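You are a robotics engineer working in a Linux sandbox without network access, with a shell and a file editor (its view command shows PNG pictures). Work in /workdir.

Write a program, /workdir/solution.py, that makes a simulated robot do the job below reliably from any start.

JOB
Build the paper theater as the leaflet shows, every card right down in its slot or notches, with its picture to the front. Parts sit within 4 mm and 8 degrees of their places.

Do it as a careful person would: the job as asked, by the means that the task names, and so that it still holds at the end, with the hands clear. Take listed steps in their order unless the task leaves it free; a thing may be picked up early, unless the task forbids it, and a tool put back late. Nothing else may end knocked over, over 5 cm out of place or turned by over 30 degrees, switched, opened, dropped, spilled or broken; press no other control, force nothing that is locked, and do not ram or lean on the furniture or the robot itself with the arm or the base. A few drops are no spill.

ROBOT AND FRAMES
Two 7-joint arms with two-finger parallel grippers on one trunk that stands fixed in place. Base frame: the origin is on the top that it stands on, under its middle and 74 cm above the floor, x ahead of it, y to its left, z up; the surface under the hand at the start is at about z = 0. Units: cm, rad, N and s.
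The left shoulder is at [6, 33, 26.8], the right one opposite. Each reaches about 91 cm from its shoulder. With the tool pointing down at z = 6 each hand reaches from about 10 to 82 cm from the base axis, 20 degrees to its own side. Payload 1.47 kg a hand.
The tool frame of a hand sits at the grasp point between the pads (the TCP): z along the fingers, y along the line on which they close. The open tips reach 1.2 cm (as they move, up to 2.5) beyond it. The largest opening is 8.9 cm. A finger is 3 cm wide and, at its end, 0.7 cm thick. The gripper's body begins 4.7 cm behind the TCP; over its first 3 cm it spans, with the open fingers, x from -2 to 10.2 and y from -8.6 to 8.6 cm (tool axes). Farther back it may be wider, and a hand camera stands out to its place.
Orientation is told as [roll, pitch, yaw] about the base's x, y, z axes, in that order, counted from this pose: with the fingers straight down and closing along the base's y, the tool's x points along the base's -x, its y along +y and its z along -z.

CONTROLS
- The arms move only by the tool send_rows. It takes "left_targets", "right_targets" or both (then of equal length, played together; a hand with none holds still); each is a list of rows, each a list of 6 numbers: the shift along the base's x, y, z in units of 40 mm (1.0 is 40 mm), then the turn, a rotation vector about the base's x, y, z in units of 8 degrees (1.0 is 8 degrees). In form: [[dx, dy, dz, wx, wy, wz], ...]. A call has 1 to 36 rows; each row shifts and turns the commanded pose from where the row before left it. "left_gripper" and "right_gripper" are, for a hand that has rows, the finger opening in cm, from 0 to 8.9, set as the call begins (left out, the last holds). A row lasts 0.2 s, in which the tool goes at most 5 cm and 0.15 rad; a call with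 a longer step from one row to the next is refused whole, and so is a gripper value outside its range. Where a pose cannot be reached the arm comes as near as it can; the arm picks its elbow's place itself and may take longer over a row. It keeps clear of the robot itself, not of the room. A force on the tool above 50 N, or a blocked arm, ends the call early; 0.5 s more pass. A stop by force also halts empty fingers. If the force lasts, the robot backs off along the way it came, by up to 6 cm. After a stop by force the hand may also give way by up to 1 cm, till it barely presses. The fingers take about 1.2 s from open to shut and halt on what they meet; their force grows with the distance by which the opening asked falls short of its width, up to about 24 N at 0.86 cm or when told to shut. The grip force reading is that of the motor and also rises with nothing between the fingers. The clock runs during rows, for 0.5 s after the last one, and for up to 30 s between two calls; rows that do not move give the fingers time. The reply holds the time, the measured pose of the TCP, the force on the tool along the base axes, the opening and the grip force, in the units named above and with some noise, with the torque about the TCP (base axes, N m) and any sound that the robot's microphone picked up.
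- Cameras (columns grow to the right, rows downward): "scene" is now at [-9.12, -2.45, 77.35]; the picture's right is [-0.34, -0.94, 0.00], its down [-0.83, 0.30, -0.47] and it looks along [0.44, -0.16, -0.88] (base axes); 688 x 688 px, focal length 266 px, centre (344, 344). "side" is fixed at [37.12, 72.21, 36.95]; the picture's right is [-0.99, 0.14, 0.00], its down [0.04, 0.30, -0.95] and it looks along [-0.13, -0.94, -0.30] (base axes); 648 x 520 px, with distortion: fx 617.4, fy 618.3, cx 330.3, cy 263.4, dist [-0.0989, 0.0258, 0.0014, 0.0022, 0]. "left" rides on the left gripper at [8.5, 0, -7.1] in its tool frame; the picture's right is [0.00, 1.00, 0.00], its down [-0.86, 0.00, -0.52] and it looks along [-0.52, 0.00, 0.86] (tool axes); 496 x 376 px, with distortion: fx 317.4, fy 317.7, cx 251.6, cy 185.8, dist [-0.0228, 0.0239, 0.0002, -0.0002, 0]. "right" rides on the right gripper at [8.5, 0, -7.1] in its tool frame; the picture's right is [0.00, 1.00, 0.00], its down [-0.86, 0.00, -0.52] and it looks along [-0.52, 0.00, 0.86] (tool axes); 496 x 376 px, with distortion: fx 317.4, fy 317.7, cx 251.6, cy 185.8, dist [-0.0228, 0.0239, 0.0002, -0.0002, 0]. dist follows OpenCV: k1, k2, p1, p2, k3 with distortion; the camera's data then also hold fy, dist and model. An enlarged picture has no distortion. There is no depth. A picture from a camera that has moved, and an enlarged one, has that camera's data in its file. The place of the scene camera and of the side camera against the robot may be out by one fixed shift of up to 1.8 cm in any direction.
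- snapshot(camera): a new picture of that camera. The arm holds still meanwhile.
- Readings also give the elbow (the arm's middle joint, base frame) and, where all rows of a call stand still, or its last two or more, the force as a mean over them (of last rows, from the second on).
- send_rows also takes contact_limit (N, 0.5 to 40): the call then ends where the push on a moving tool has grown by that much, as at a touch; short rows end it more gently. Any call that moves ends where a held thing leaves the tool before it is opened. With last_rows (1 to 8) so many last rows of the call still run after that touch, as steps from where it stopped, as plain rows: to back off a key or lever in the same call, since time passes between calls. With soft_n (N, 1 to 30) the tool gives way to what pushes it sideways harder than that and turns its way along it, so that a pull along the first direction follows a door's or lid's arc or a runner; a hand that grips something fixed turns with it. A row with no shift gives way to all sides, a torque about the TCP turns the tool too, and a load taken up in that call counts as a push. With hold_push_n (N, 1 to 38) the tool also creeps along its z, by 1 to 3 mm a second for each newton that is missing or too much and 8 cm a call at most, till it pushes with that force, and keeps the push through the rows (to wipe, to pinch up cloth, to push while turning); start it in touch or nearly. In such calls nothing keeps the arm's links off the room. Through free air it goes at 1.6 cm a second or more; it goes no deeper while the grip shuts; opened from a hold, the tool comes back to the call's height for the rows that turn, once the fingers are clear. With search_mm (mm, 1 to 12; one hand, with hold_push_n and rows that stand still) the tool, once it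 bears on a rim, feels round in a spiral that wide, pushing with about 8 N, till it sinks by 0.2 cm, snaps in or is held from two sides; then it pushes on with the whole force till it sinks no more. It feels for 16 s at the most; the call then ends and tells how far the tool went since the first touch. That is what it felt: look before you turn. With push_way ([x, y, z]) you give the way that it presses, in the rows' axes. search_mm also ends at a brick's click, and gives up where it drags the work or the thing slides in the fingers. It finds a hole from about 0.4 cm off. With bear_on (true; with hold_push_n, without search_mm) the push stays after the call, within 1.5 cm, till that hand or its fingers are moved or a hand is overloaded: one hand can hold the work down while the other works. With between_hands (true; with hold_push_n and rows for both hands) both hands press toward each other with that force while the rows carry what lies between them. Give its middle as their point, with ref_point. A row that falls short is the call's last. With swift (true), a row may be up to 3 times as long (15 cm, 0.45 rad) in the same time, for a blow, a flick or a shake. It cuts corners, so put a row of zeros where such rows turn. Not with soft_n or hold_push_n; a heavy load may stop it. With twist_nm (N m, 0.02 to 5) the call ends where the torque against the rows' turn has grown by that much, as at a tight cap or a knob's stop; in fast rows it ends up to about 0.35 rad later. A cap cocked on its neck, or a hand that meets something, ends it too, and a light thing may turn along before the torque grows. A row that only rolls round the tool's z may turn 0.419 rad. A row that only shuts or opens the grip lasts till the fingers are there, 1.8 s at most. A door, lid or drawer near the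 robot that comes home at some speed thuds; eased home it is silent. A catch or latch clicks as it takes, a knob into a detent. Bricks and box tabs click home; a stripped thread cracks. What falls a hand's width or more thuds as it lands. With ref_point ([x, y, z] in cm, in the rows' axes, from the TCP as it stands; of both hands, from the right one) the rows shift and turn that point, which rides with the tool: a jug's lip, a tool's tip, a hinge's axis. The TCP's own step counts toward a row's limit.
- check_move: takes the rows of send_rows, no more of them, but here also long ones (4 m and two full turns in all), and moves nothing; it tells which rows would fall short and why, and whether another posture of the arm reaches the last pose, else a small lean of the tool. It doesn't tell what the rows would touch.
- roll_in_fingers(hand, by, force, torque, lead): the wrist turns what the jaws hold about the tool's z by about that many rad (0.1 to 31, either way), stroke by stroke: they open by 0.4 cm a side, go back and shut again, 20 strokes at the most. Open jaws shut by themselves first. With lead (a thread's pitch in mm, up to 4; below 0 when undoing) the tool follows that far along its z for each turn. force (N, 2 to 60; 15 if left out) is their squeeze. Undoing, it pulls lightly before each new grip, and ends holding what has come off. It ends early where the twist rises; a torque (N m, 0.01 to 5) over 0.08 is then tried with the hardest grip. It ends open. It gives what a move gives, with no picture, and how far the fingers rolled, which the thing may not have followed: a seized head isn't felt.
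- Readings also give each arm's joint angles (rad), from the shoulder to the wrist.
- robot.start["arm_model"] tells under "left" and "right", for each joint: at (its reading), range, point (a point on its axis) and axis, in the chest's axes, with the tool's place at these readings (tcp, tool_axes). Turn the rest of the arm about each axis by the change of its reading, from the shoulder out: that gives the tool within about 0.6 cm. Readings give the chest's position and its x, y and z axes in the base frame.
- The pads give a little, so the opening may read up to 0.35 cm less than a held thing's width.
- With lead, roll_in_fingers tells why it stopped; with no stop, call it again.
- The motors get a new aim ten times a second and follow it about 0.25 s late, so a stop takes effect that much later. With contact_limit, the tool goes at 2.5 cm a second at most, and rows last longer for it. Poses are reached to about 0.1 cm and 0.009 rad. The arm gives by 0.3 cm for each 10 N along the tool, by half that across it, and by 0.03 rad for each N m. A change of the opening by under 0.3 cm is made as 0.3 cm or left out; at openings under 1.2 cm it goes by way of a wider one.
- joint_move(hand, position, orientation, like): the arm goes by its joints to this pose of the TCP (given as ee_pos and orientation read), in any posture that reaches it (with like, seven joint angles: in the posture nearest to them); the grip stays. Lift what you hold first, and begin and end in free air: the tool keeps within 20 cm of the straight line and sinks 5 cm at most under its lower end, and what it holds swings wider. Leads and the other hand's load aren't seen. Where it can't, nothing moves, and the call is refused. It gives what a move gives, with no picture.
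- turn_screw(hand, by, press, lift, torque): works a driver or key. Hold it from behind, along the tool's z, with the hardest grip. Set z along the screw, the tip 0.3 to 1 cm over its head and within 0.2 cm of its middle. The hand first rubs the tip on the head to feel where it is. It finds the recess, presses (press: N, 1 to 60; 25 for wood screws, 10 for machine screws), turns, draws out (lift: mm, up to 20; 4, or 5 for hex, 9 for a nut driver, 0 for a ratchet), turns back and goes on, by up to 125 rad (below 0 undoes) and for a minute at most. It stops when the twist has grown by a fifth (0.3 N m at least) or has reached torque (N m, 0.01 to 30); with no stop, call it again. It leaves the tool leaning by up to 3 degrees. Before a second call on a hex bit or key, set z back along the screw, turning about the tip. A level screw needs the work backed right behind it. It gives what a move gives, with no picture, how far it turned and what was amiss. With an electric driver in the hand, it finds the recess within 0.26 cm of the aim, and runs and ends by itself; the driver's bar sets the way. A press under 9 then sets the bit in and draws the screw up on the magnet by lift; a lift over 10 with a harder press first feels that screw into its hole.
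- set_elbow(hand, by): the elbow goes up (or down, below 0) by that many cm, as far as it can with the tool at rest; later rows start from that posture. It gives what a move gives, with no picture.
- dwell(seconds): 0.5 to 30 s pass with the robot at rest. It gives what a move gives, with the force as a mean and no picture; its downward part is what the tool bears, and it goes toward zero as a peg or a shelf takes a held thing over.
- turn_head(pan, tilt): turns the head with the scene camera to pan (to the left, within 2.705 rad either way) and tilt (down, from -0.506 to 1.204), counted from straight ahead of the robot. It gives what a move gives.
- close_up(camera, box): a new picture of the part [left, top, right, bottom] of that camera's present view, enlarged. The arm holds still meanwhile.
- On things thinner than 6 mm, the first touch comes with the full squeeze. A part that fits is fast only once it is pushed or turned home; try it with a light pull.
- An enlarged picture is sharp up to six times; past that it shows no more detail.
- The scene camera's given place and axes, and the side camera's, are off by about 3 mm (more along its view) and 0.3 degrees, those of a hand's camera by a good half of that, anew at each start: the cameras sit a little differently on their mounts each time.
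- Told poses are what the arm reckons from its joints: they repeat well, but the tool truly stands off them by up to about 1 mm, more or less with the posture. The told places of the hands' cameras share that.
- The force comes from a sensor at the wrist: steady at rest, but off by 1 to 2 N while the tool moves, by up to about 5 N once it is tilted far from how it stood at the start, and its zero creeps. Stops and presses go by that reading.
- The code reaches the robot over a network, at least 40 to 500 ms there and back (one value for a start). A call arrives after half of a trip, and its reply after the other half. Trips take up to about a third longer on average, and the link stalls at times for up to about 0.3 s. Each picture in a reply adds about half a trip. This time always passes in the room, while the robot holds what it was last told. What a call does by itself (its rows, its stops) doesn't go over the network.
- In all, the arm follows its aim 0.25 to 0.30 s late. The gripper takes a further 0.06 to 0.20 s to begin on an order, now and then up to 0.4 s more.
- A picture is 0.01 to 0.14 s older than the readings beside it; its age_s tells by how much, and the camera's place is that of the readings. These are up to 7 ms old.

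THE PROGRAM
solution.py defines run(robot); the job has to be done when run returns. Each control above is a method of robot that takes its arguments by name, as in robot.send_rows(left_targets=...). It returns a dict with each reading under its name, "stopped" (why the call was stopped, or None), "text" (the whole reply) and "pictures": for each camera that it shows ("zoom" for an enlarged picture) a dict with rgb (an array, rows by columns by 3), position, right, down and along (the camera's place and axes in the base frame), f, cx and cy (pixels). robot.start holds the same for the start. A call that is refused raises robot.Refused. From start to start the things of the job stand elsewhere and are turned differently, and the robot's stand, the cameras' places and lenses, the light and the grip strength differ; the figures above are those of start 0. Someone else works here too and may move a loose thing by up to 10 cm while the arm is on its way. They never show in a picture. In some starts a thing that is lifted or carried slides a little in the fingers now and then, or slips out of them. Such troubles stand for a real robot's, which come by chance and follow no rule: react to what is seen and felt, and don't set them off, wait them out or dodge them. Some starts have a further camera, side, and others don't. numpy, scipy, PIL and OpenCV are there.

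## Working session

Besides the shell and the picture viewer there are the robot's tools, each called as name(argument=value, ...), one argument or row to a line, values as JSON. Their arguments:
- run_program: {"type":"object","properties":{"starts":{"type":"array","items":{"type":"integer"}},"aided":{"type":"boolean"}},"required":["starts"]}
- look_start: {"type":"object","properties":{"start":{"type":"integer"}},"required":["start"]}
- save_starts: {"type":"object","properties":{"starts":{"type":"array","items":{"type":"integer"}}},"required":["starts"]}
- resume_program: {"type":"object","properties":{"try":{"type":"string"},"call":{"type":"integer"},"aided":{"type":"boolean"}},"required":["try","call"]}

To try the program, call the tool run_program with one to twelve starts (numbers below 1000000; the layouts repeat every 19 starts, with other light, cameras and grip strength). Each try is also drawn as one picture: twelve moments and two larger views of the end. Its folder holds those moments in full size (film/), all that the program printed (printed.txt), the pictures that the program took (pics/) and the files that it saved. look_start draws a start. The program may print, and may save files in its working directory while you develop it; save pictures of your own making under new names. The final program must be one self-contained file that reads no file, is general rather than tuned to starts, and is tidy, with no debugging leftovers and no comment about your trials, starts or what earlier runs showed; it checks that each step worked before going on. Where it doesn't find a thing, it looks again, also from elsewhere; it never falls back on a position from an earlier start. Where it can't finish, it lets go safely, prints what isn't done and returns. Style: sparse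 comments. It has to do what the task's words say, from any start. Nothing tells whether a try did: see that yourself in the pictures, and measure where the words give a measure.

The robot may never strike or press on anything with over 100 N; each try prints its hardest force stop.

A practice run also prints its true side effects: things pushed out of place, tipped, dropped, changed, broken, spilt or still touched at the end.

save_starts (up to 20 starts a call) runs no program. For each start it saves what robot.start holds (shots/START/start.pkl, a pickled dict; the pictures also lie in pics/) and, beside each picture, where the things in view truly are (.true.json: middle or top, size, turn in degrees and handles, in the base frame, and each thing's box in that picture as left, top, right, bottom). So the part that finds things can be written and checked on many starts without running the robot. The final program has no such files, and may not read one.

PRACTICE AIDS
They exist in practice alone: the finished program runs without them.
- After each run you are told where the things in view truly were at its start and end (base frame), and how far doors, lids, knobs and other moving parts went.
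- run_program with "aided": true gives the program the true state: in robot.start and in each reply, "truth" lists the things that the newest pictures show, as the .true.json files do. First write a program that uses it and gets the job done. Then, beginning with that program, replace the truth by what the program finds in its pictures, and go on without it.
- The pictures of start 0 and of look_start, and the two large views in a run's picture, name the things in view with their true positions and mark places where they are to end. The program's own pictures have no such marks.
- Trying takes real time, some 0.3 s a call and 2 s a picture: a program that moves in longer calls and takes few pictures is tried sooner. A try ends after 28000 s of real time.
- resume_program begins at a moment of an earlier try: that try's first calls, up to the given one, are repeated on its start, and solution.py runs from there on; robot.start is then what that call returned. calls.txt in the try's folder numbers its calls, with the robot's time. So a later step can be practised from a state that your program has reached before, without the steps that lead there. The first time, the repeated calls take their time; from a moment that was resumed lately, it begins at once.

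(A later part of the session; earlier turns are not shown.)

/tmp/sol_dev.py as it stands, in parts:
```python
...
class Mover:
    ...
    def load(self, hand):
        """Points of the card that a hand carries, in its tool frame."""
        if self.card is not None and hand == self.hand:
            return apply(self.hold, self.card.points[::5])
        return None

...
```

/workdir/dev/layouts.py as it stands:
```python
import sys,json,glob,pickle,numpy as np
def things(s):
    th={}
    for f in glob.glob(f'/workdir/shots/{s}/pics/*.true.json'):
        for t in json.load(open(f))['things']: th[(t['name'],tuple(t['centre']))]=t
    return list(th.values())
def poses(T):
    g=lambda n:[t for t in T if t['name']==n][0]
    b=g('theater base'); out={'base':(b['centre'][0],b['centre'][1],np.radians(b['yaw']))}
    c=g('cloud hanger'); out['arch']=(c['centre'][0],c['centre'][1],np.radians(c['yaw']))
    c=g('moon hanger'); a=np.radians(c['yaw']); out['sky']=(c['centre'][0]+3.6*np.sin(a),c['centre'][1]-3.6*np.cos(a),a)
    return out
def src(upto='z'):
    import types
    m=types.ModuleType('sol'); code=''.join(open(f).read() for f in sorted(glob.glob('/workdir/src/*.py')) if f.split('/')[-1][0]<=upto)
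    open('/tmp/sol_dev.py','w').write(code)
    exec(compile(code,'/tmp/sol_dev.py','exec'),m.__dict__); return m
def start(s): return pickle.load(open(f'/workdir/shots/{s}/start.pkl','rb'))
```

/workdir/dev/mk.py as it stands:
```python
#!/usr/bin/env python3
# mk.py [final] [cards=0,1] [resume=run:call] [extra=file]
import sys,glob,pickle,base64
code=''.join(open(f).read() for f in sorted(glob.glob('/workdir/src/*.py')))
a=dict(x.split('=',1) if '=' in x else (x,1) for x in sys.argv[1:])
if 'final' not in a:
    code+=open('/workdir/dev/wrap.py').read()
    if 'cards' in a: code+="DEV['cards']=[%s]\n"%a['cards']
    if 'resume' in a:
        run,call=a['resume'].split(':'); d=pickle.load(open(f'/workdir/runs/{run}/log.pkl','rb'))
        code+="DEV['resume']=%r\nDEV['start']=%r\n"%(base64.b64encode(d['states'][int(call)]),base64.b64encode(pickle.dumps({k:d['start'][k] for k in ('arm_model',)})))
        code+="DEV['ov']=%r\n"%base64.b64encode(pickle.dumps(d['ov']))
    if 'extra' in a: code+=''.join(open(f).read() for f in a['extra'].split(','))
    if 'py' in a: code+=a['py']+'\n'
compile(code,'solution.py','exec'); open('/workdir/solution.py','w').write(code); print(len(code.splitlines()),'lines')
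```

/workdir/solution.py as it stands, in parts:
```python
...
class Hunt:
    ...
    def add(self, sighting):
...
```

View /workdir/runs/062_start92/film.png

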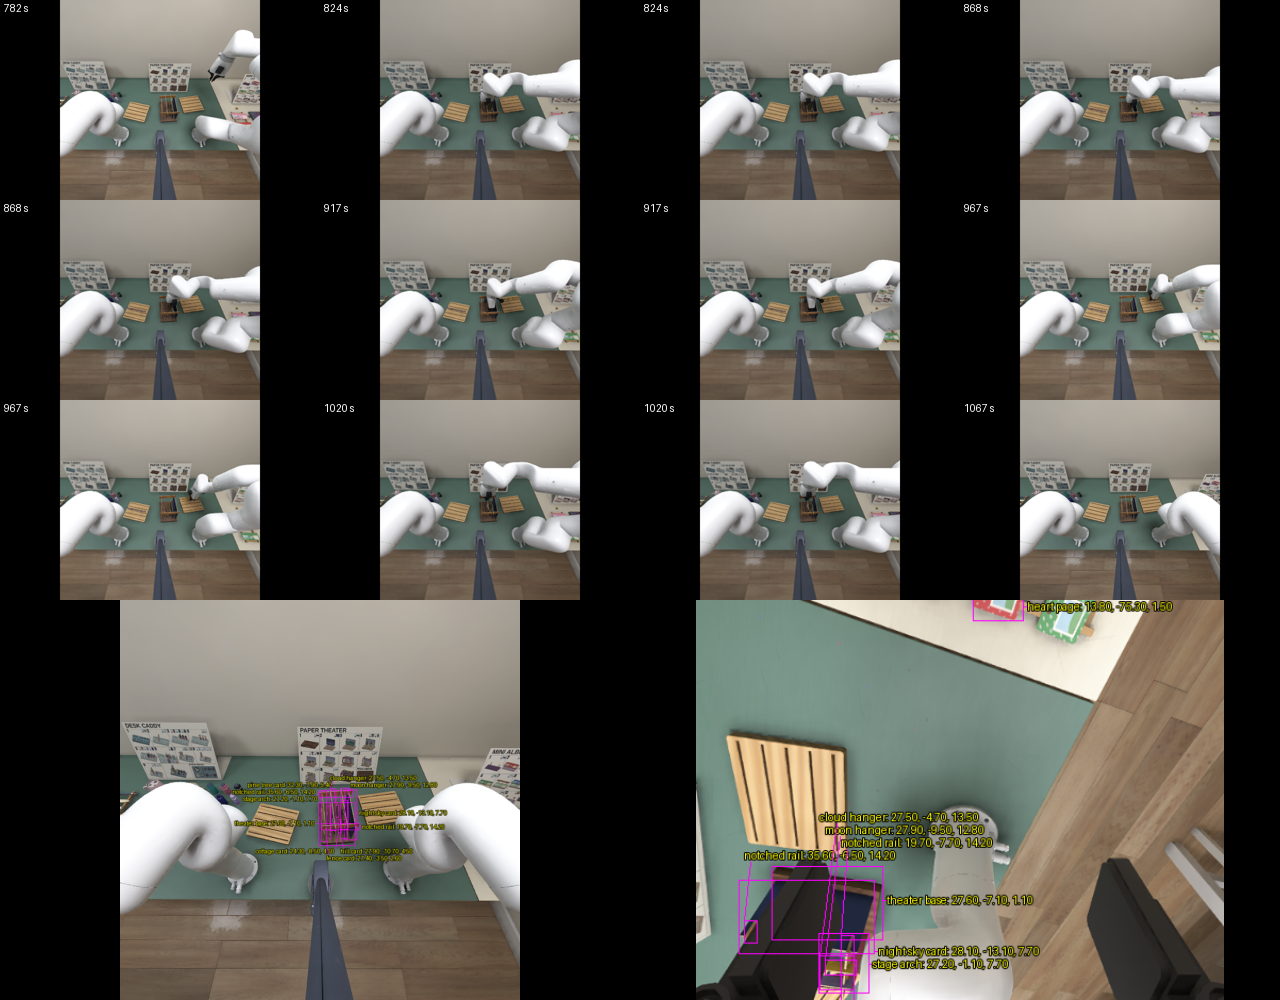

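```bash
cd /workdir; cp -r src bak/src_v14; python3 dev/mk.py resume=047_start101:736 "py=DEV['inspect']=1"
```

```text
2751 lines
```

resume_program(
  try="047_start101",
  call=736,
  aided=true,
)

```text
start 101: the program ran to its end; ended at 3108 s after 416 calls; force stops 0; side effects: none; picture: runs/063_start101/film.png
truly, at the start (base frame, cm): theater base middle [27.4, -11.0, 1.1], turned -1.0 degrees; night sky card middle [37.3, -32.5, 7.5], turned -90.0 degrees; hill card middle [38.4, 13.4, 4.3], turned -93.0 degrees; pine tree card middle [29.9, -37.7, 5.2], turned -90.0 degrees; cottage card middle [31.0, 9.8, 4.4], turned -93.0 degrees; hedgehog card middle [29.8, -28.2, 3.2], turned -90.0 degrees; toadstool card middle [31.5, 18.8, 3.6], turned -93.0 degrees; fence card middle [22.7, -32.5, 2.4], turned -90.0 degrees; stage arch middle [42.3, 13.2, 7.5], turned -93.0 degrees; notched rail middle [27.6, 14.0, 2.2], turned -93.0 degrees; notched rail middle [26.3, -32.5, 2.2], turned -90.0 degrees; moon hanger middle [33.5, -32.5, 4.0], turned -90.0 degrees; cloud hanger middle [34.8, 13.6, 3.3], turned -93.0 degrees; card holder middle [34.8, 13.6, 0.9], turned -93.0 degrees; card holder middle [29.9, -32.5, 0.9], turned -90.0 degrees; mini mister middle [38.3, 38.5, 4.1], turned -90.0 degrees
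truly, at the end (base frame, cm): theater base middle [27.5, -11.1, 1.1], turned -1.0 degrees; night sky card middle [27.6, -5.1, 7.7], turned -1.0 degrees; hill card middle [27.6, -7.5, 4.5], turned -1.0 degrees; pine tree card middle [23.0, -9.8, 5.3], turned -1.0 degrees; cottage card middle [31.0, -9.9, 4.6], turned -1.0 degrees; hedgehog card middle [26.2, -12.3, 3.4], turned -1.0 degrees; toadstool card middle [33.1, -12.4, 3.8], turned -1.0 degrees; fence card middle [9.3, -67.4, 0.2], turned 141.0 degrees; stage arch middle [27.5, -17.1, 7.7], turned -1.0 degrees; notched rail middle [19.5, -11.0, 14.2], turned -91.0 degrees; notched rail middle [22.1, -48.2, 2.2], turned -66.0 degrees; moon hanger middle [23.8, -8.6, 7.8], turned -1.0 degrees; cloud hanger middle [10.0, 18.7, 0.2], turned -13.0 degrees
Not finished, because the theater base was not found. Not in TRUTH bad=4: night 0.01 0.00 0.00 y-0 t0 | hill 0.04 0.00 0. END t3108 calls 416 pics 88 cpu 233
```

```bash
cd /workdir; wc -l runs/063_start101/log.txt; cut -c1-300 runs/063_start101/log.txt | grep -v " look (" | head -120
```

```text
109 runs/063_start101/log.txt
  #6 found holder of the night sky (25.08 -46.09 -65.39°)
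  #23 inspected views 1 night 0.33+0.10/114 hill 0.76+0.28/78 pine 0.51-0.04/16 cottage 0.66-0.03/34 hedgehog 0.37+0.02/15 toadstool 0.45+0.04/21 fence 0.00-0.05/11 stage 0.47-0.04/114 left 0.72+0.19/68 right 0.06-0.03/62 ! ASTRAY [('right rail', np.float64(0.0), np.float64(0.0))]
NOW bad=4: night 0.04 0.00 0.00 y-0 t0 | hill 0.06 0.00 0.05 y-0 t0 | pine 0.09 0.05 -0.05 y-0 t1 | cottage 0.09 0.04 0.05 y-0 t0 | hedgehog -0.09 -0.01 -0.00 y-0 t0 | toadstool 0.01 -0.04 -0.04 y-0 t0 | BAD fence -17.60 -52.89 -2.35 y142 t90 | stage 0.06 0.00 0.00 y-0 t0 | left 0.10 0.02 0.00 y1 t0
  press with right yaw 180 lean -0 tip [0.  0.  3.4] cost 0.0
   ! #26 look: Moved the theater base is not where it was
   ! #37 find: NotFound the theater base was not found
   ! #50 find: NotFound the theater base was not found
   ! #63 find: NotFound the theater base was not found
   ! #76 find: NotFound the theater base was not found
   ! #89 find: NotFound the theater base was not found
  #110 inspected views 3 night 0.47+0.27/266 hill 0.89+0.32/208 pine 0.71+0.03/52 cottage 0.74+0.19/55 hedgehog 0.60+0.13/39 toadstool 0.36-0.00/27 fence 0.02-0.00/97 stage 0.72+0.24/266 left 0.76+0.32/163 
== moon hanger #110 t2278 right cost 0.4 lean 0 u -0.0
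  #122 show q0.95 d [ 2.325 -0.568] 8.20° raw [ 2.54 -0.47]
    #128 line ok   z9.17 err [-0.03  0.15  0.17] [2. 9. 2.] F [-1.1, -1.1, 4.4] 0.29 8
  fed -0.13
== cloud hanger #131 t2324 left cost 0.0 lean 0 u -0.0
   STOP #143 joint_move stopped (left hand): the held thing left the tool; the commanded pose is now the measured one
   SOUND #143 heard thud
   ! #143 show: Trouble the card has slipped out of the fingers
>> recover cloud hanger #143 t2355
  #155 verdict n3 r1.61 l0.80 c(11.7 12.0 0.2) n[-0. -0.  1.] up[0.87 0.49 0.  ] mid [11.  11.6  0.2] T[11.0, 11.6, 0.2] y119 t90
  no grasp
  slide left c3.8 n9 shove lean 0 edge -5.16 turn 55 to c(13.2 14.6 0.2) n[-0. -0.  1.] up[0.11 0.99 0.  ]
    #160 line STOP z2.44 err [ 0.04 -0.04 -1.49] [-0. -2. -3.] F [0.1, -0.5, 0.4] 0.0 6
    #163 wiped err [0.01 0.   0.06] [ 1.  4. -6.] F [0.0, -0.9, -0.4]
>> recover cloud hanger #165 t2418
  #176 verdict n3 r1.60 l0.77 c(11.9 13.1 0.2) n[-0.  0.  1.] up[0.79 0.62 0.  ] mid [11.2 12.6  0.2] T[11.2, 12.6, 0.2] y128 t90
  no grasp
  slide left c4.6 n9 shove lean 0 edge -5.16 turn 53 to c(13.3 15.5 0.2) n[-0. -0.  1.] up[-0.01  1.    0.  ]
    #181 line STOP z2.43 err [-0.01 -0.02 -1.48] [-0.  2.  1.] F [-0.3, -0.5, 1.2] 0.0 6
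    #184 wiped err [-0.03 -0.01  0.04] [4. 2. 4.] F [0.2, -0.9, 0.0]
>> recover cloud hanger #186 t2481
  #197 verdict n3 r1.55 l0.76 c(12.7 16.0 0.2) n[-0.  0.  1.] up[ 0.38  0.92 -0.  ] mid [12.4 15.2  0.2] T[12.3, 15.2, 0.2] y157 t90
  no grasp
  slide left c10.0 n9 shove lean 25 edge -5.16 turn 43 to c(11.9 11.6 0.2) n[-0.  0.  1.] up[-0.34  0.94 -0.  ]
    #202 line STOP z2.84 err [-0.6  -0.02 -1.34] [ 1. -1. -2.] F [0.1, -0.7, 0.6] 0.0 6
    #204 wiped err [-0.04  0.01  0.07] [ 1.  1. -1.] F [-0.3, -0.8, -0.3]
>> recover cloud hanger #206 t2548
  #218 verdict n3 r1.64 l0.80 c(12.6 10.6 0.2) n[-0.  0.  1.] up[-0.17  0.98 -0.  ] mid [12.7  9.8  0.2] T[12.7, 9.8, 0.2] y-170 t90
  no grasp
  slide left c6.4 n4 press lean 0 edge -5.16 turn 0 to c(12.5 12.9 0.2) n[-0.  0.  1.] up[-0.17  0.98 -0.  ]
    #223 line STOP z2.76 err [ 0.04 -0.   -1.51] [ 0.  2. -0.] F [0.5, -0.7, 0.4] 0.0 6
    #225 wiped err [ 0.15 -0.27 -0.01] [-9. -2.  0.] F [0.4, -4.1, 10.0]
>> recover cloud hanger #227 t2607
  #238 verdict n3 r1.63 l0.87 c(12.6 12.6 0.2) n[-0.  0.  1.] up[-0.19  0.98 -0.  ] mid [12.8 11.8  0.2] T[12.8, 11.8, 0.2] y-169 t90
  no grasp
  slide right c5.3 n9 shove lean 0 edge -5.16 turn 39 to c(12.2 15.4 0.2) n[-0. -0.  1.] up[-0.76  0.65 -0.  ]
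    #246 line STOP z2.43 err [-0.    0.   -1.48] [2. 0. 0.] F [-0.2, -1.1, 0.8] 0.0 6
    #250 wiped err [-0.01  0.03  0.28] [ 2. -4. -2.] F [-0.4, -4.3, 7.8]
>> recover cloud hanger #252 t2676
  #264 verdict n3 r1.60 l0.86 c(12.2 14.2 0.2) n[-0.  0.  1.] up[-0.41  0.91 -0.  ] mid [12.6 13.4  0.2] T[12.6, 13.4, 0.2] y-155 t90
  no grasp
  slide right c6.5 n9 shove lean 0 edge -5.16 turn 20 to c(9.9 16.1 0.2) n[-0. -0.  1.] up[-0.7   0.71 -0.  ]
    #271 line STOP z2.43 err [ 0.02  0.01 -1.48] [ 2. -0. -1.] F [-0.5, -1.3, 0.7] 0.0 6
    #276 wiped err [ 0.07 -0.02  0.01] [ 4. -1.  5.] F [-0.4, -1.1, 0.3]
   SHORT #278 row 8 (row 8: the arm would meet the other arm; short by 1.0 cm and 0.0 rad)
>> recover cloud hanger #278 t2743
  #286 verdict n2 r1.59 l0.71 c(10.3 16.4 0.2) n[-0.  0.  1.] up[-0.7   0.71 -0.  ] mid [10.9 15.8  0.2] T[10.9, 15.8, 0.2] y-135 t90
  no grasp
  slide left c9.3 n12 press lean 25 edge -5.16 turn 0 to c(-0.7 16.2 0.2) n[-0.  0.  1.] up[-0.7   0.71 -0.  ]
    #291 line STOP z3.14 err [-0.69  0.02 -1.41] [-1.  2. -3.] F [0.3, -0.9, -0.2] 0.0 6
    #293 wiped err [ 0.06 -0.1   0.03] [-2. -6. -1.] F [7.3, -1.0, 14.8]
>> recover cloud hanger #295 t2801
  #305 verdict n2 r0.65 l0.15 c(-12.5 8.1 9.6) n[-0.99  0.11 -0.05] up[0.1  0.99 0.01] mid [-12.5   7.3   9.6] T[-0.2, 15.5, 0.2] y-135 t90
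  #306 verdict n2 r0.65 l0.15 c(-12.5 8.1 9.6) n[-0.99  0.11 -0.05] up[0.1  0.99 0.01] mid [-12.5   7.3   9.6] T[-0.2, 15.5, 0.2] y-135 t90
  #307 verdict n2 r0.65 l0.15 c(-12.5 8.1 9.6) n[-0.99  0.11 -0.05] up[0.1  0.99 0.01] mid [-12.5   7.3   9.6] T[-0.2, 15.5, 0.2] y-135 t90
  #308 verdict n2 r0.65 l0.15 c(-12.5 8.1 9.6) n[-0.99  0.11 -0.05] up[0.1  0.99 0.01] mid [-12.5   7.3   9.6] T[-0.2, 15.5, 0.2] y-135 t90
  #315 verdict n2 r1.44 l0.55 c(-0.8 16.2 0.1) n[0. 0. 1.] up[-0.7   0.71 -0.  ] mid [-0.3 15.6  0.1] T[-0.2, 15.5, 0.2] y-135 t90
  #316 verdict n2 r1.44 l0.55 c(-0.8 16.2 0.1) n[0. 0. 1.] up[-0.7   0.71 -0.  ] mid [-0.3 15.6  0.1] T[-0.2, 15.5, 0.2] y-135 t90
  grasp left c7.3 lean 30 tip(5.2 4.9) pitch -0 z[ 0.96 -0.26  0.  ] -> theater base
   REFUSED #318 joint_move left [ 1.31 -1.07  0.2   1.88  0.16  1.46 -0.21] it found no way there; nothing moved
    #325 line STOP z0.16 err [-0.03  0.01 -0.29] [ 2. -3.  2.] F [0.1, -0.9, -0.3] 1.68 4
  #327 shut True 0.29 [0.3, -0.7, -0.3]
   REFUSED #330 joint_move left [ 1.98 -1.17  0.15  1.98 -0.37  2.14 -1.39] it found no way there; nothing moved
   REFUSED #332 joint_move left [ 1.98 -1.17  0.15  1.98 -0.37  2.14 -1.39] it found no way there; nothing moved
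   REFUSED #334 joint_move left [ 1.98 -1.17  0.15  1.98 -0.37  2.14 -1.39] it found no way there; nothing moved
    picture False front toward camera False
    picture False front toward camera False
    picture True front toward camera False
    picture True front toward camera False
    picture False front toward camera True
    picture True front toward camera True
    picture True front toward camera True
    picture False front toward camera False
    picture False front toward camera False
    picture True front toward camera False
    picture True front toward camera False
    picture False front toward camera True
    picture True front toward camera True
    picture True front toward camera True
  #339 show q0.86 d [-0.13  -0.413] 0.12° raw [-0.24 -0.44]
   ! #344 look: Moved the theater base is not where it was
   ! #357 find: NotFound the theater base was not found
   ! #369 find: NotFound the theater base was not found
   ! #381 find: NotFound the theater base was not found
   ! #393 find: NotFound the theater base was not found
   ! #405 find: NotFound the theater base was not found
Not finished, because the theater base was not found. Not in place: right rail, cloud hanger.
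    #410 line STOP z3.79 err [0.47 0.77 0.69] [ 5.  3. -4.] F [0.8, -0.5, 1.5] 0.35 4
  #413 laid down [ 8.091 15.983  0.   ]
TRUTH bad=4: night 0.01 0.00 0.00 y-0 t0 | hill 0.04 0.00 0.05 y-0 t0 | pine 0.08 0.03 -0.05 y-0 t1 | cottage 0.08 0.05 0.05 y-0 t0 | hedgehog -0.08 -0.02 -0.00 y-0 t0 | toadstool 0.02 -0.01 -0.04 y-0 t0 | BAD fence -17.33 -52.97 -2.35 y142 t90 | stage 0.09 0.00 0.00 y-0 t0 | left -0.00 -0.02 0.00 y
END t3108 calls 416 pics 88 cpu 233
```

```bash
cd /workdir; grep " look (" runs/063_start101/log.txt | head -20; cat > /tmp/q.py <<'EOF'
import sys; sys.path.insert(0,'/workdir/dev')
from ul import *
d=pickle.load(open('runs/063_start101/log.pkl','rb'))
import math
fp=lambda p:'(%.2f %.2f %.1f)'%(p[0,3],p[1,3],math.degrees(math.atan2(p[1,0],p[0,0])))
for f in d['fits']:
    if f[0]=='board' and f[2]=='base' and f[1]<14: print(f[1],fp(f[4]),len(f[5]),f[6],'->',fp(f[7][0]),'q%.2f n%d'%tuple(f[7][1:3]))
EOF
python3 /tmp/q.py; ls runs/063_start101/pics | grep png | head -16
```

```text
  #113 look (25.00 -46.07 -65.40°) q0.95 n274 reach 0 d(-0.05 -0.06 -0.00°)
  #115 look (25.06 -46.13 -65.40°) q0.81 n239 reach 0 d(0.07 0.03 -0.00°)
  #125 look (27.59 -11.08 -0.53°) q0.76 n170 reach 0 d(0.19 -0.01 -0.03°)
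  #127 look (27.60 -11.11 -0.67°) q0.90 n132 reach 0 d(0.02 -0.04 -0.14°)
  #136 look (34.83 13.61 -93.09°) q1.00 n297 reach 0 d(-0.01 0.02 -0.09°)
  #138 look (34.81 13.57 -93.11°) q0.83 n245 reach 0 d(0.04 -0.02 -0.02°)
  #342 look (27.53 -11.10 -0.88°) q0.73 n212 reach 0 d(-0.07 0.01 -0.21°)
1 (27.40 -11.10 -1.0) 10 0 -> (27.47 -11.19 -0.9) q0.59 n177
4 (27.40 -11.10 -1.0) 10 0 -> (27.61 -11.06 -0.6) q0.71 n177
5 (27.61 -11.06 -0.6) 10 0 -> (27.41 -10.96 -0.4) q0.57 n164
6 (27.61 -11.06 -0.6) 10 0 -> (27.38 -11.06 -0.5) q0.62 n149
7 (27.61 -11.06 -0.6) 10 0 -> (27.53 -11.05 -0.6) q0.64 n161
8 (27.61 -11.06 -0.6) 10 0 -> (27.51 -11.14 -0.6) q0.63 n161
9 (27.61 -11.06 -0.6) 10 0 -> (27.49 -11.18 -0.6) q0.50 n135
9 (27.61 -11.06 -0.6) 10 1.5 -> (27.47 -11.19 -0.6) q0.51 n135
10 (27.11 -11.06 -0.0) 10 2 -> (27.51 -11.20 -0.9) q0.60 n178
10 (26.61 -14.06 -35.0) 10 2 -> (24.96 -15.20 -41.9) q0.33 n72
10 (26.61 -14.06 -35.0) 10 2 -> (24.96 -15.20 -41.9) q0.33 n72
10 (27.61 -11.06 -0.6) 10 2 -> (27.51 -11.21 -0.9) q0.60 n178
11 (27.11 -11.56 -0.0) 10 2 -> (27.49 -11.01 -0.5) q0.62 n168
11 (28.61 -14.56 35.0) 10 2 -> (29.68 -14.26 31.4) q0.28 n79
11 (27.61 -11.06 -0.6) 10 2 -> (27.49 -11.01 -0.5) q0.62 n168
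12 (28.11 -12.06 5.0) 10 2 -> (27.54 -11.05 -0.9) q0.60 n174
12 (15.61 -13.06 -0.0) 10 2 -> (14.90 -11.13 1.5) q0.33 n72
12 (27.61 -11.06 -0.6) 10 2 -> (27.54 -11.04 -0.9) q0.60 n174
13 (27.11 -11.06 -0.0) 10 2 -> (27.60 -11.23 -0.9) q0.63 n181
13 (26.61 -14.06 -35.0) 10 2 -> (25.51 -14.13 -35.2) q0.36 n79
13 (26.61 -14.06 -35.0) 10 2 -> (25.51 -14.13 -35.2) q0.36 n79
13 (27.61 -11.06 -0.6) 10 2 -> (27.51 -11.20 -0.9) q0.62 n180
1001_left.png
1004_left.png
1017_zoom.png
1018_zoom.png
1023_left.png
1026_left.png
1037_zoom.png
1038_zoom.png
1043_left.png
1046_left.png
1064_zoom.png
1065_zoom.png
1070_left.png
1073_left.png
1090_zoom.png
1091_zoom.png
```

```bash
cd /workdir; grep -n "def fit_board" -B75 -A32 src/c_vision.py | sed -n 1,140p; ls runs/063_start101/pics | grep png | sort -n | head -16
```

```text
152-    slope = gaussian_filter1d(colours, width, axis=1, order=1, mode="nearest") * math.hypot(width, pixel)
153-    level = (colours[clear].mean() if clear.any() else 0) + 30
154-    return (norm(slope) if inside is None else -slope @ inside) / (0.06 * level) * clear, clear
155-
156-
157-def levers(edges, eye):
158-    """How far each edge seems to move along its normal for small shifts and turns of its frame."""
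159-    sight = eye - edges.points
160-    normals = edges.normals.copy()
161-    normals[:, 2] = -(normals * sight).sum(1) / sight[:, 2]
162-    return np.hstack([normals, np.cross(edges.points, normals)])
163-
164-
165-def vote(view, pose, edges, inside, reach, swing):
166-    """The pose, within a reach and a swing in the edges' plane, at which most of them show."""
167-    lever = levers(edges, view.eye(pose))[:, [0, 1, 5]]
168-    arm = np.abs(lever[:, 2]).max()
169-    grain = max(reach, swing * arm / 1.5) / 12
170-    count = math.ceil((1.5 * reach + swing * arm) / (grain / 2)) + 2
171-    strength, clear = edge_strength(view, pose, edges, np.arange(-count, count + 1) * grain / 2, inside, 1.5)
172-    strength = maximum_filter1d(np.tanh(strength / 2.5), 3, axis=1)
173-    strength = np.where(clear, strength, strength[clear].mean() if clear.any() else 0)
174-    spans = [np.linspace(-span, span, 1 + 2 * math.ceil(span * scale / grain))
175-             for span, scale in ((reach, 1), (reach, 1), (swing, arm))]
176-    moves = np.stack(np.meshgrid(*spans), -1).reshape(-1, 3)
177-    places = np.rint(moves @ lever.T / (grain / 2)).astype(int) + count
178-    scores = strength[np.arange(len(lever)), places].sum(1) - norm(moves * (1, 1, arm)) / reach
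179-    return pose @ planar(*moves[scores.argmax()])
180-
181-
182-def nearest_edges(view, pose, edges, inside, reach):
183-    """The edges in sight, how far off their places they show, and which of them show at all."""
184-    offsets = np.linspace(-1.25 * reach, 1.25 * reach, 41)
185-    strength, clear = edge_strength(view, pose, edges, offsets, inside)
186-    seen = clear.all(1)
187-    strength = strength[seen]
188-    peaks = (strength[:, 1:-1] > strength[:, :-2]) & (strength[:, 1:-1] >= strength[:, 2:])
189-    best = (peaks * strength[:, 1:-1] * short_of((offsets[1:-1] / (1.3 * reach)) ** 2, 1)).argmax(1)
190-    rows = np.arange(len(best))
191-    before, at, after = (strength[rows, best + k] for k in range(3))
192-    between = np.clip(0.5 * (before - after) / np.minimum(before - 2 * at + after, -1e-6), -0.5, 0.5)
193-    off = offsets[best + 1] + between * (offsets[1] - offsets[0])
194-    return chosen(edges, seen), off, peaks[rows, best] & (at > 0.45) & (np.abs(off) < reach)
195-
196-
197-def robust_solve(lever, off, scale, prior, so_far):
198-    """Least squares in which outliers count for little and the whole move is pulled toward zero."""
199-    move = np.zeros(lever.shape[1])
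200-    pull = 1 / np.square(prior)
201-    for _ in range(6):
202-        weights = 1 / (scale ** 2 + (off - lever @ move) ** 2)
203-        move = np.linalg.solve((lever.T * weights) @ lever + np.diag(pull), lever.T @ (weights * off) - pull * so_far)
204-    return move
205-
206-
207-def refine(view, pose, edges, inside, prior):
208-    """Fits edges closely; the quality is the share of those in sight that show at their places."""
209-    slack = 0.1 + 0.5 * view.pixel(pose)
210-    total = np.zeros(6)
211-    for reach in (2.2 * slack, 1.6 * slack, 1.4 * slack):
212-        seen, off, shows = nearest_edges(view, pose, edges, inside, reach)
213-        lever = levers(seen, view.eye(pose))
214-        move = robust_solve(lever[shows], off[shows], 0.4 * reach, prior, total)
215-        total += move
216-        pose = pose @ nudge(move)
217-    good = shows & (np.abs(off - lever @ move) < slack)
218-    across = np.abs(seen.normals[:, 0]) > 0.7
219-    return Fit(pose, min((good[part].sum() + 2) / (part.sum() + 2) for part in (across, ~across)), good.sum())
220-
221-
222-def without_cards(view, board, pose, cards):
223-    return view.behind([solid for card, local in cards
224-                        for solid in card_solids(card, pose @ local, board.top - local[2, 3])])
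225-
226-
227:def fit_board(view, board, pose, cards, reach):
228-    """Fits a board near a pose; cards are (card, pose on the board) for those that stand on it."""
229-    def model(at):
230-        # With both rails on, the frame hides the base and is fitted in its stead.
231-        if sum(local[2, 3] > board.top for _, local in cards) > 1:
232-            return view, at, rim_edges(cards), PALE
233-        return without_cards(view, board, at, cards), at, board_edges(board, view.eye(at)), WOOD
234-
235-    def fit_from(at, span):
236-        while span > 0.3:
237-            at = vote(*model(at), span, span / 14)
238-            span /= 4
239-        return refine(*model(at), (0.1, 0.1, 0.5 if from_head else 0.001 * eye[2], 1e-4, 1e-4, 0.01))
240-
241-    eye = view.eye(pose)
242-    from_head = eye[2] > 60
243-    heights = (0, -1.2, 1.2) if from_head and reach else (0,)
244-    fits = [fit_from(pose @ shift(*height * eye / eye[2]), reach) for height in heights]
245-    return max(fits, key=lambda fit: fit.quality)
246-
247-
248-def fit_card(view, card, pose, reach, swing):
249-    """Fits a card's outline in the plane in which it is expected."""
250-    middle = shift(y=card.height / 2)
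251-    plane = pose @ CARD_PLANE
252-    edges = card_edges(card, view.eye(plane))
253-    about_middle = edges._replace(points=edges.points - middle[:3, 3])
254-    while reach > 0.2:
255-        plane = vote(view, plane @ middle, about_middle, None, reach, swing) @ inverse(middle)
256-        reach, swing = reach / 3.5, swing / 3.5
257-    fit = refine(view, plane, edges, None, (0.3, 0.3, 1, 1e-4, 1e-4, 0.05))
258-    sight = view.eye(fit.pose @ middle)
259-    onto_plane = shift(*-(inverse(plane) @ fit.pose)[2, 3] * sight / sight[2])
806_zoom.png
807_zoom.png
810_right.png
814_right.png
817_right.png
820_right.png
824_right.png
827_right.png
830_right.png
832_zoom.png
835_right.png
841_left.png
845_zoom.png
849_right.png
855_left.png
859_zoom.png
```

```bash
cd /workdir; python3 dev/mk.py final; awk 'length>120{print FILENAME": "FNR": "length}' solution.py; python3 -m pyflakes solution.py 2>&1 | head; cat > dev/unused.py <<'EOF'
import ast,re
src=open('/workdir/solution.py').read(); t=ast.parse(src); names=set()
for n in ast.walk(t):
    if isinstance(n,(ast.FunctionDef,ast.ClassDef)): names.add(n.name)
    elif isinstance(n,ast.Name) and isinstance(n.ctx,ast.Store): names.add(n.id)
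    elif isinstance(n,ast.Attribute) and isinstance(n.ctx,ast.Store): names.add(n.attr)
    elif isinstance(n,ast.alias): names.add(n.asname or n.name)
    elif isinstance(n,ast.arg): names.add(n.arg)
loads={n.id for n in ast.walk(t) if isinstance(n,ast.Name) and isinstance(n.ctx,ast.Load)}|{n.attr for n in ast.walk(t) if isinstance(n,ast.Attribute) and isinstance(n.ctx,ast.Load)}
print('unused',sorted(names-loads))
import builtins
print('undefined',sorted({n.id for n in ast.walk(t) if isinstance(n,ast.Name) and isinstance(n.ctx,ast.Load)}-names-set(dir(builtins))))
EOF
python3 dev/unused.py; python3 dev/mk.py
```

```text
2557 lines
python3.13: No module named pyflakes
unused ['_', 'run']
undefined ['refusal', 'trouble']
2747 lines
```

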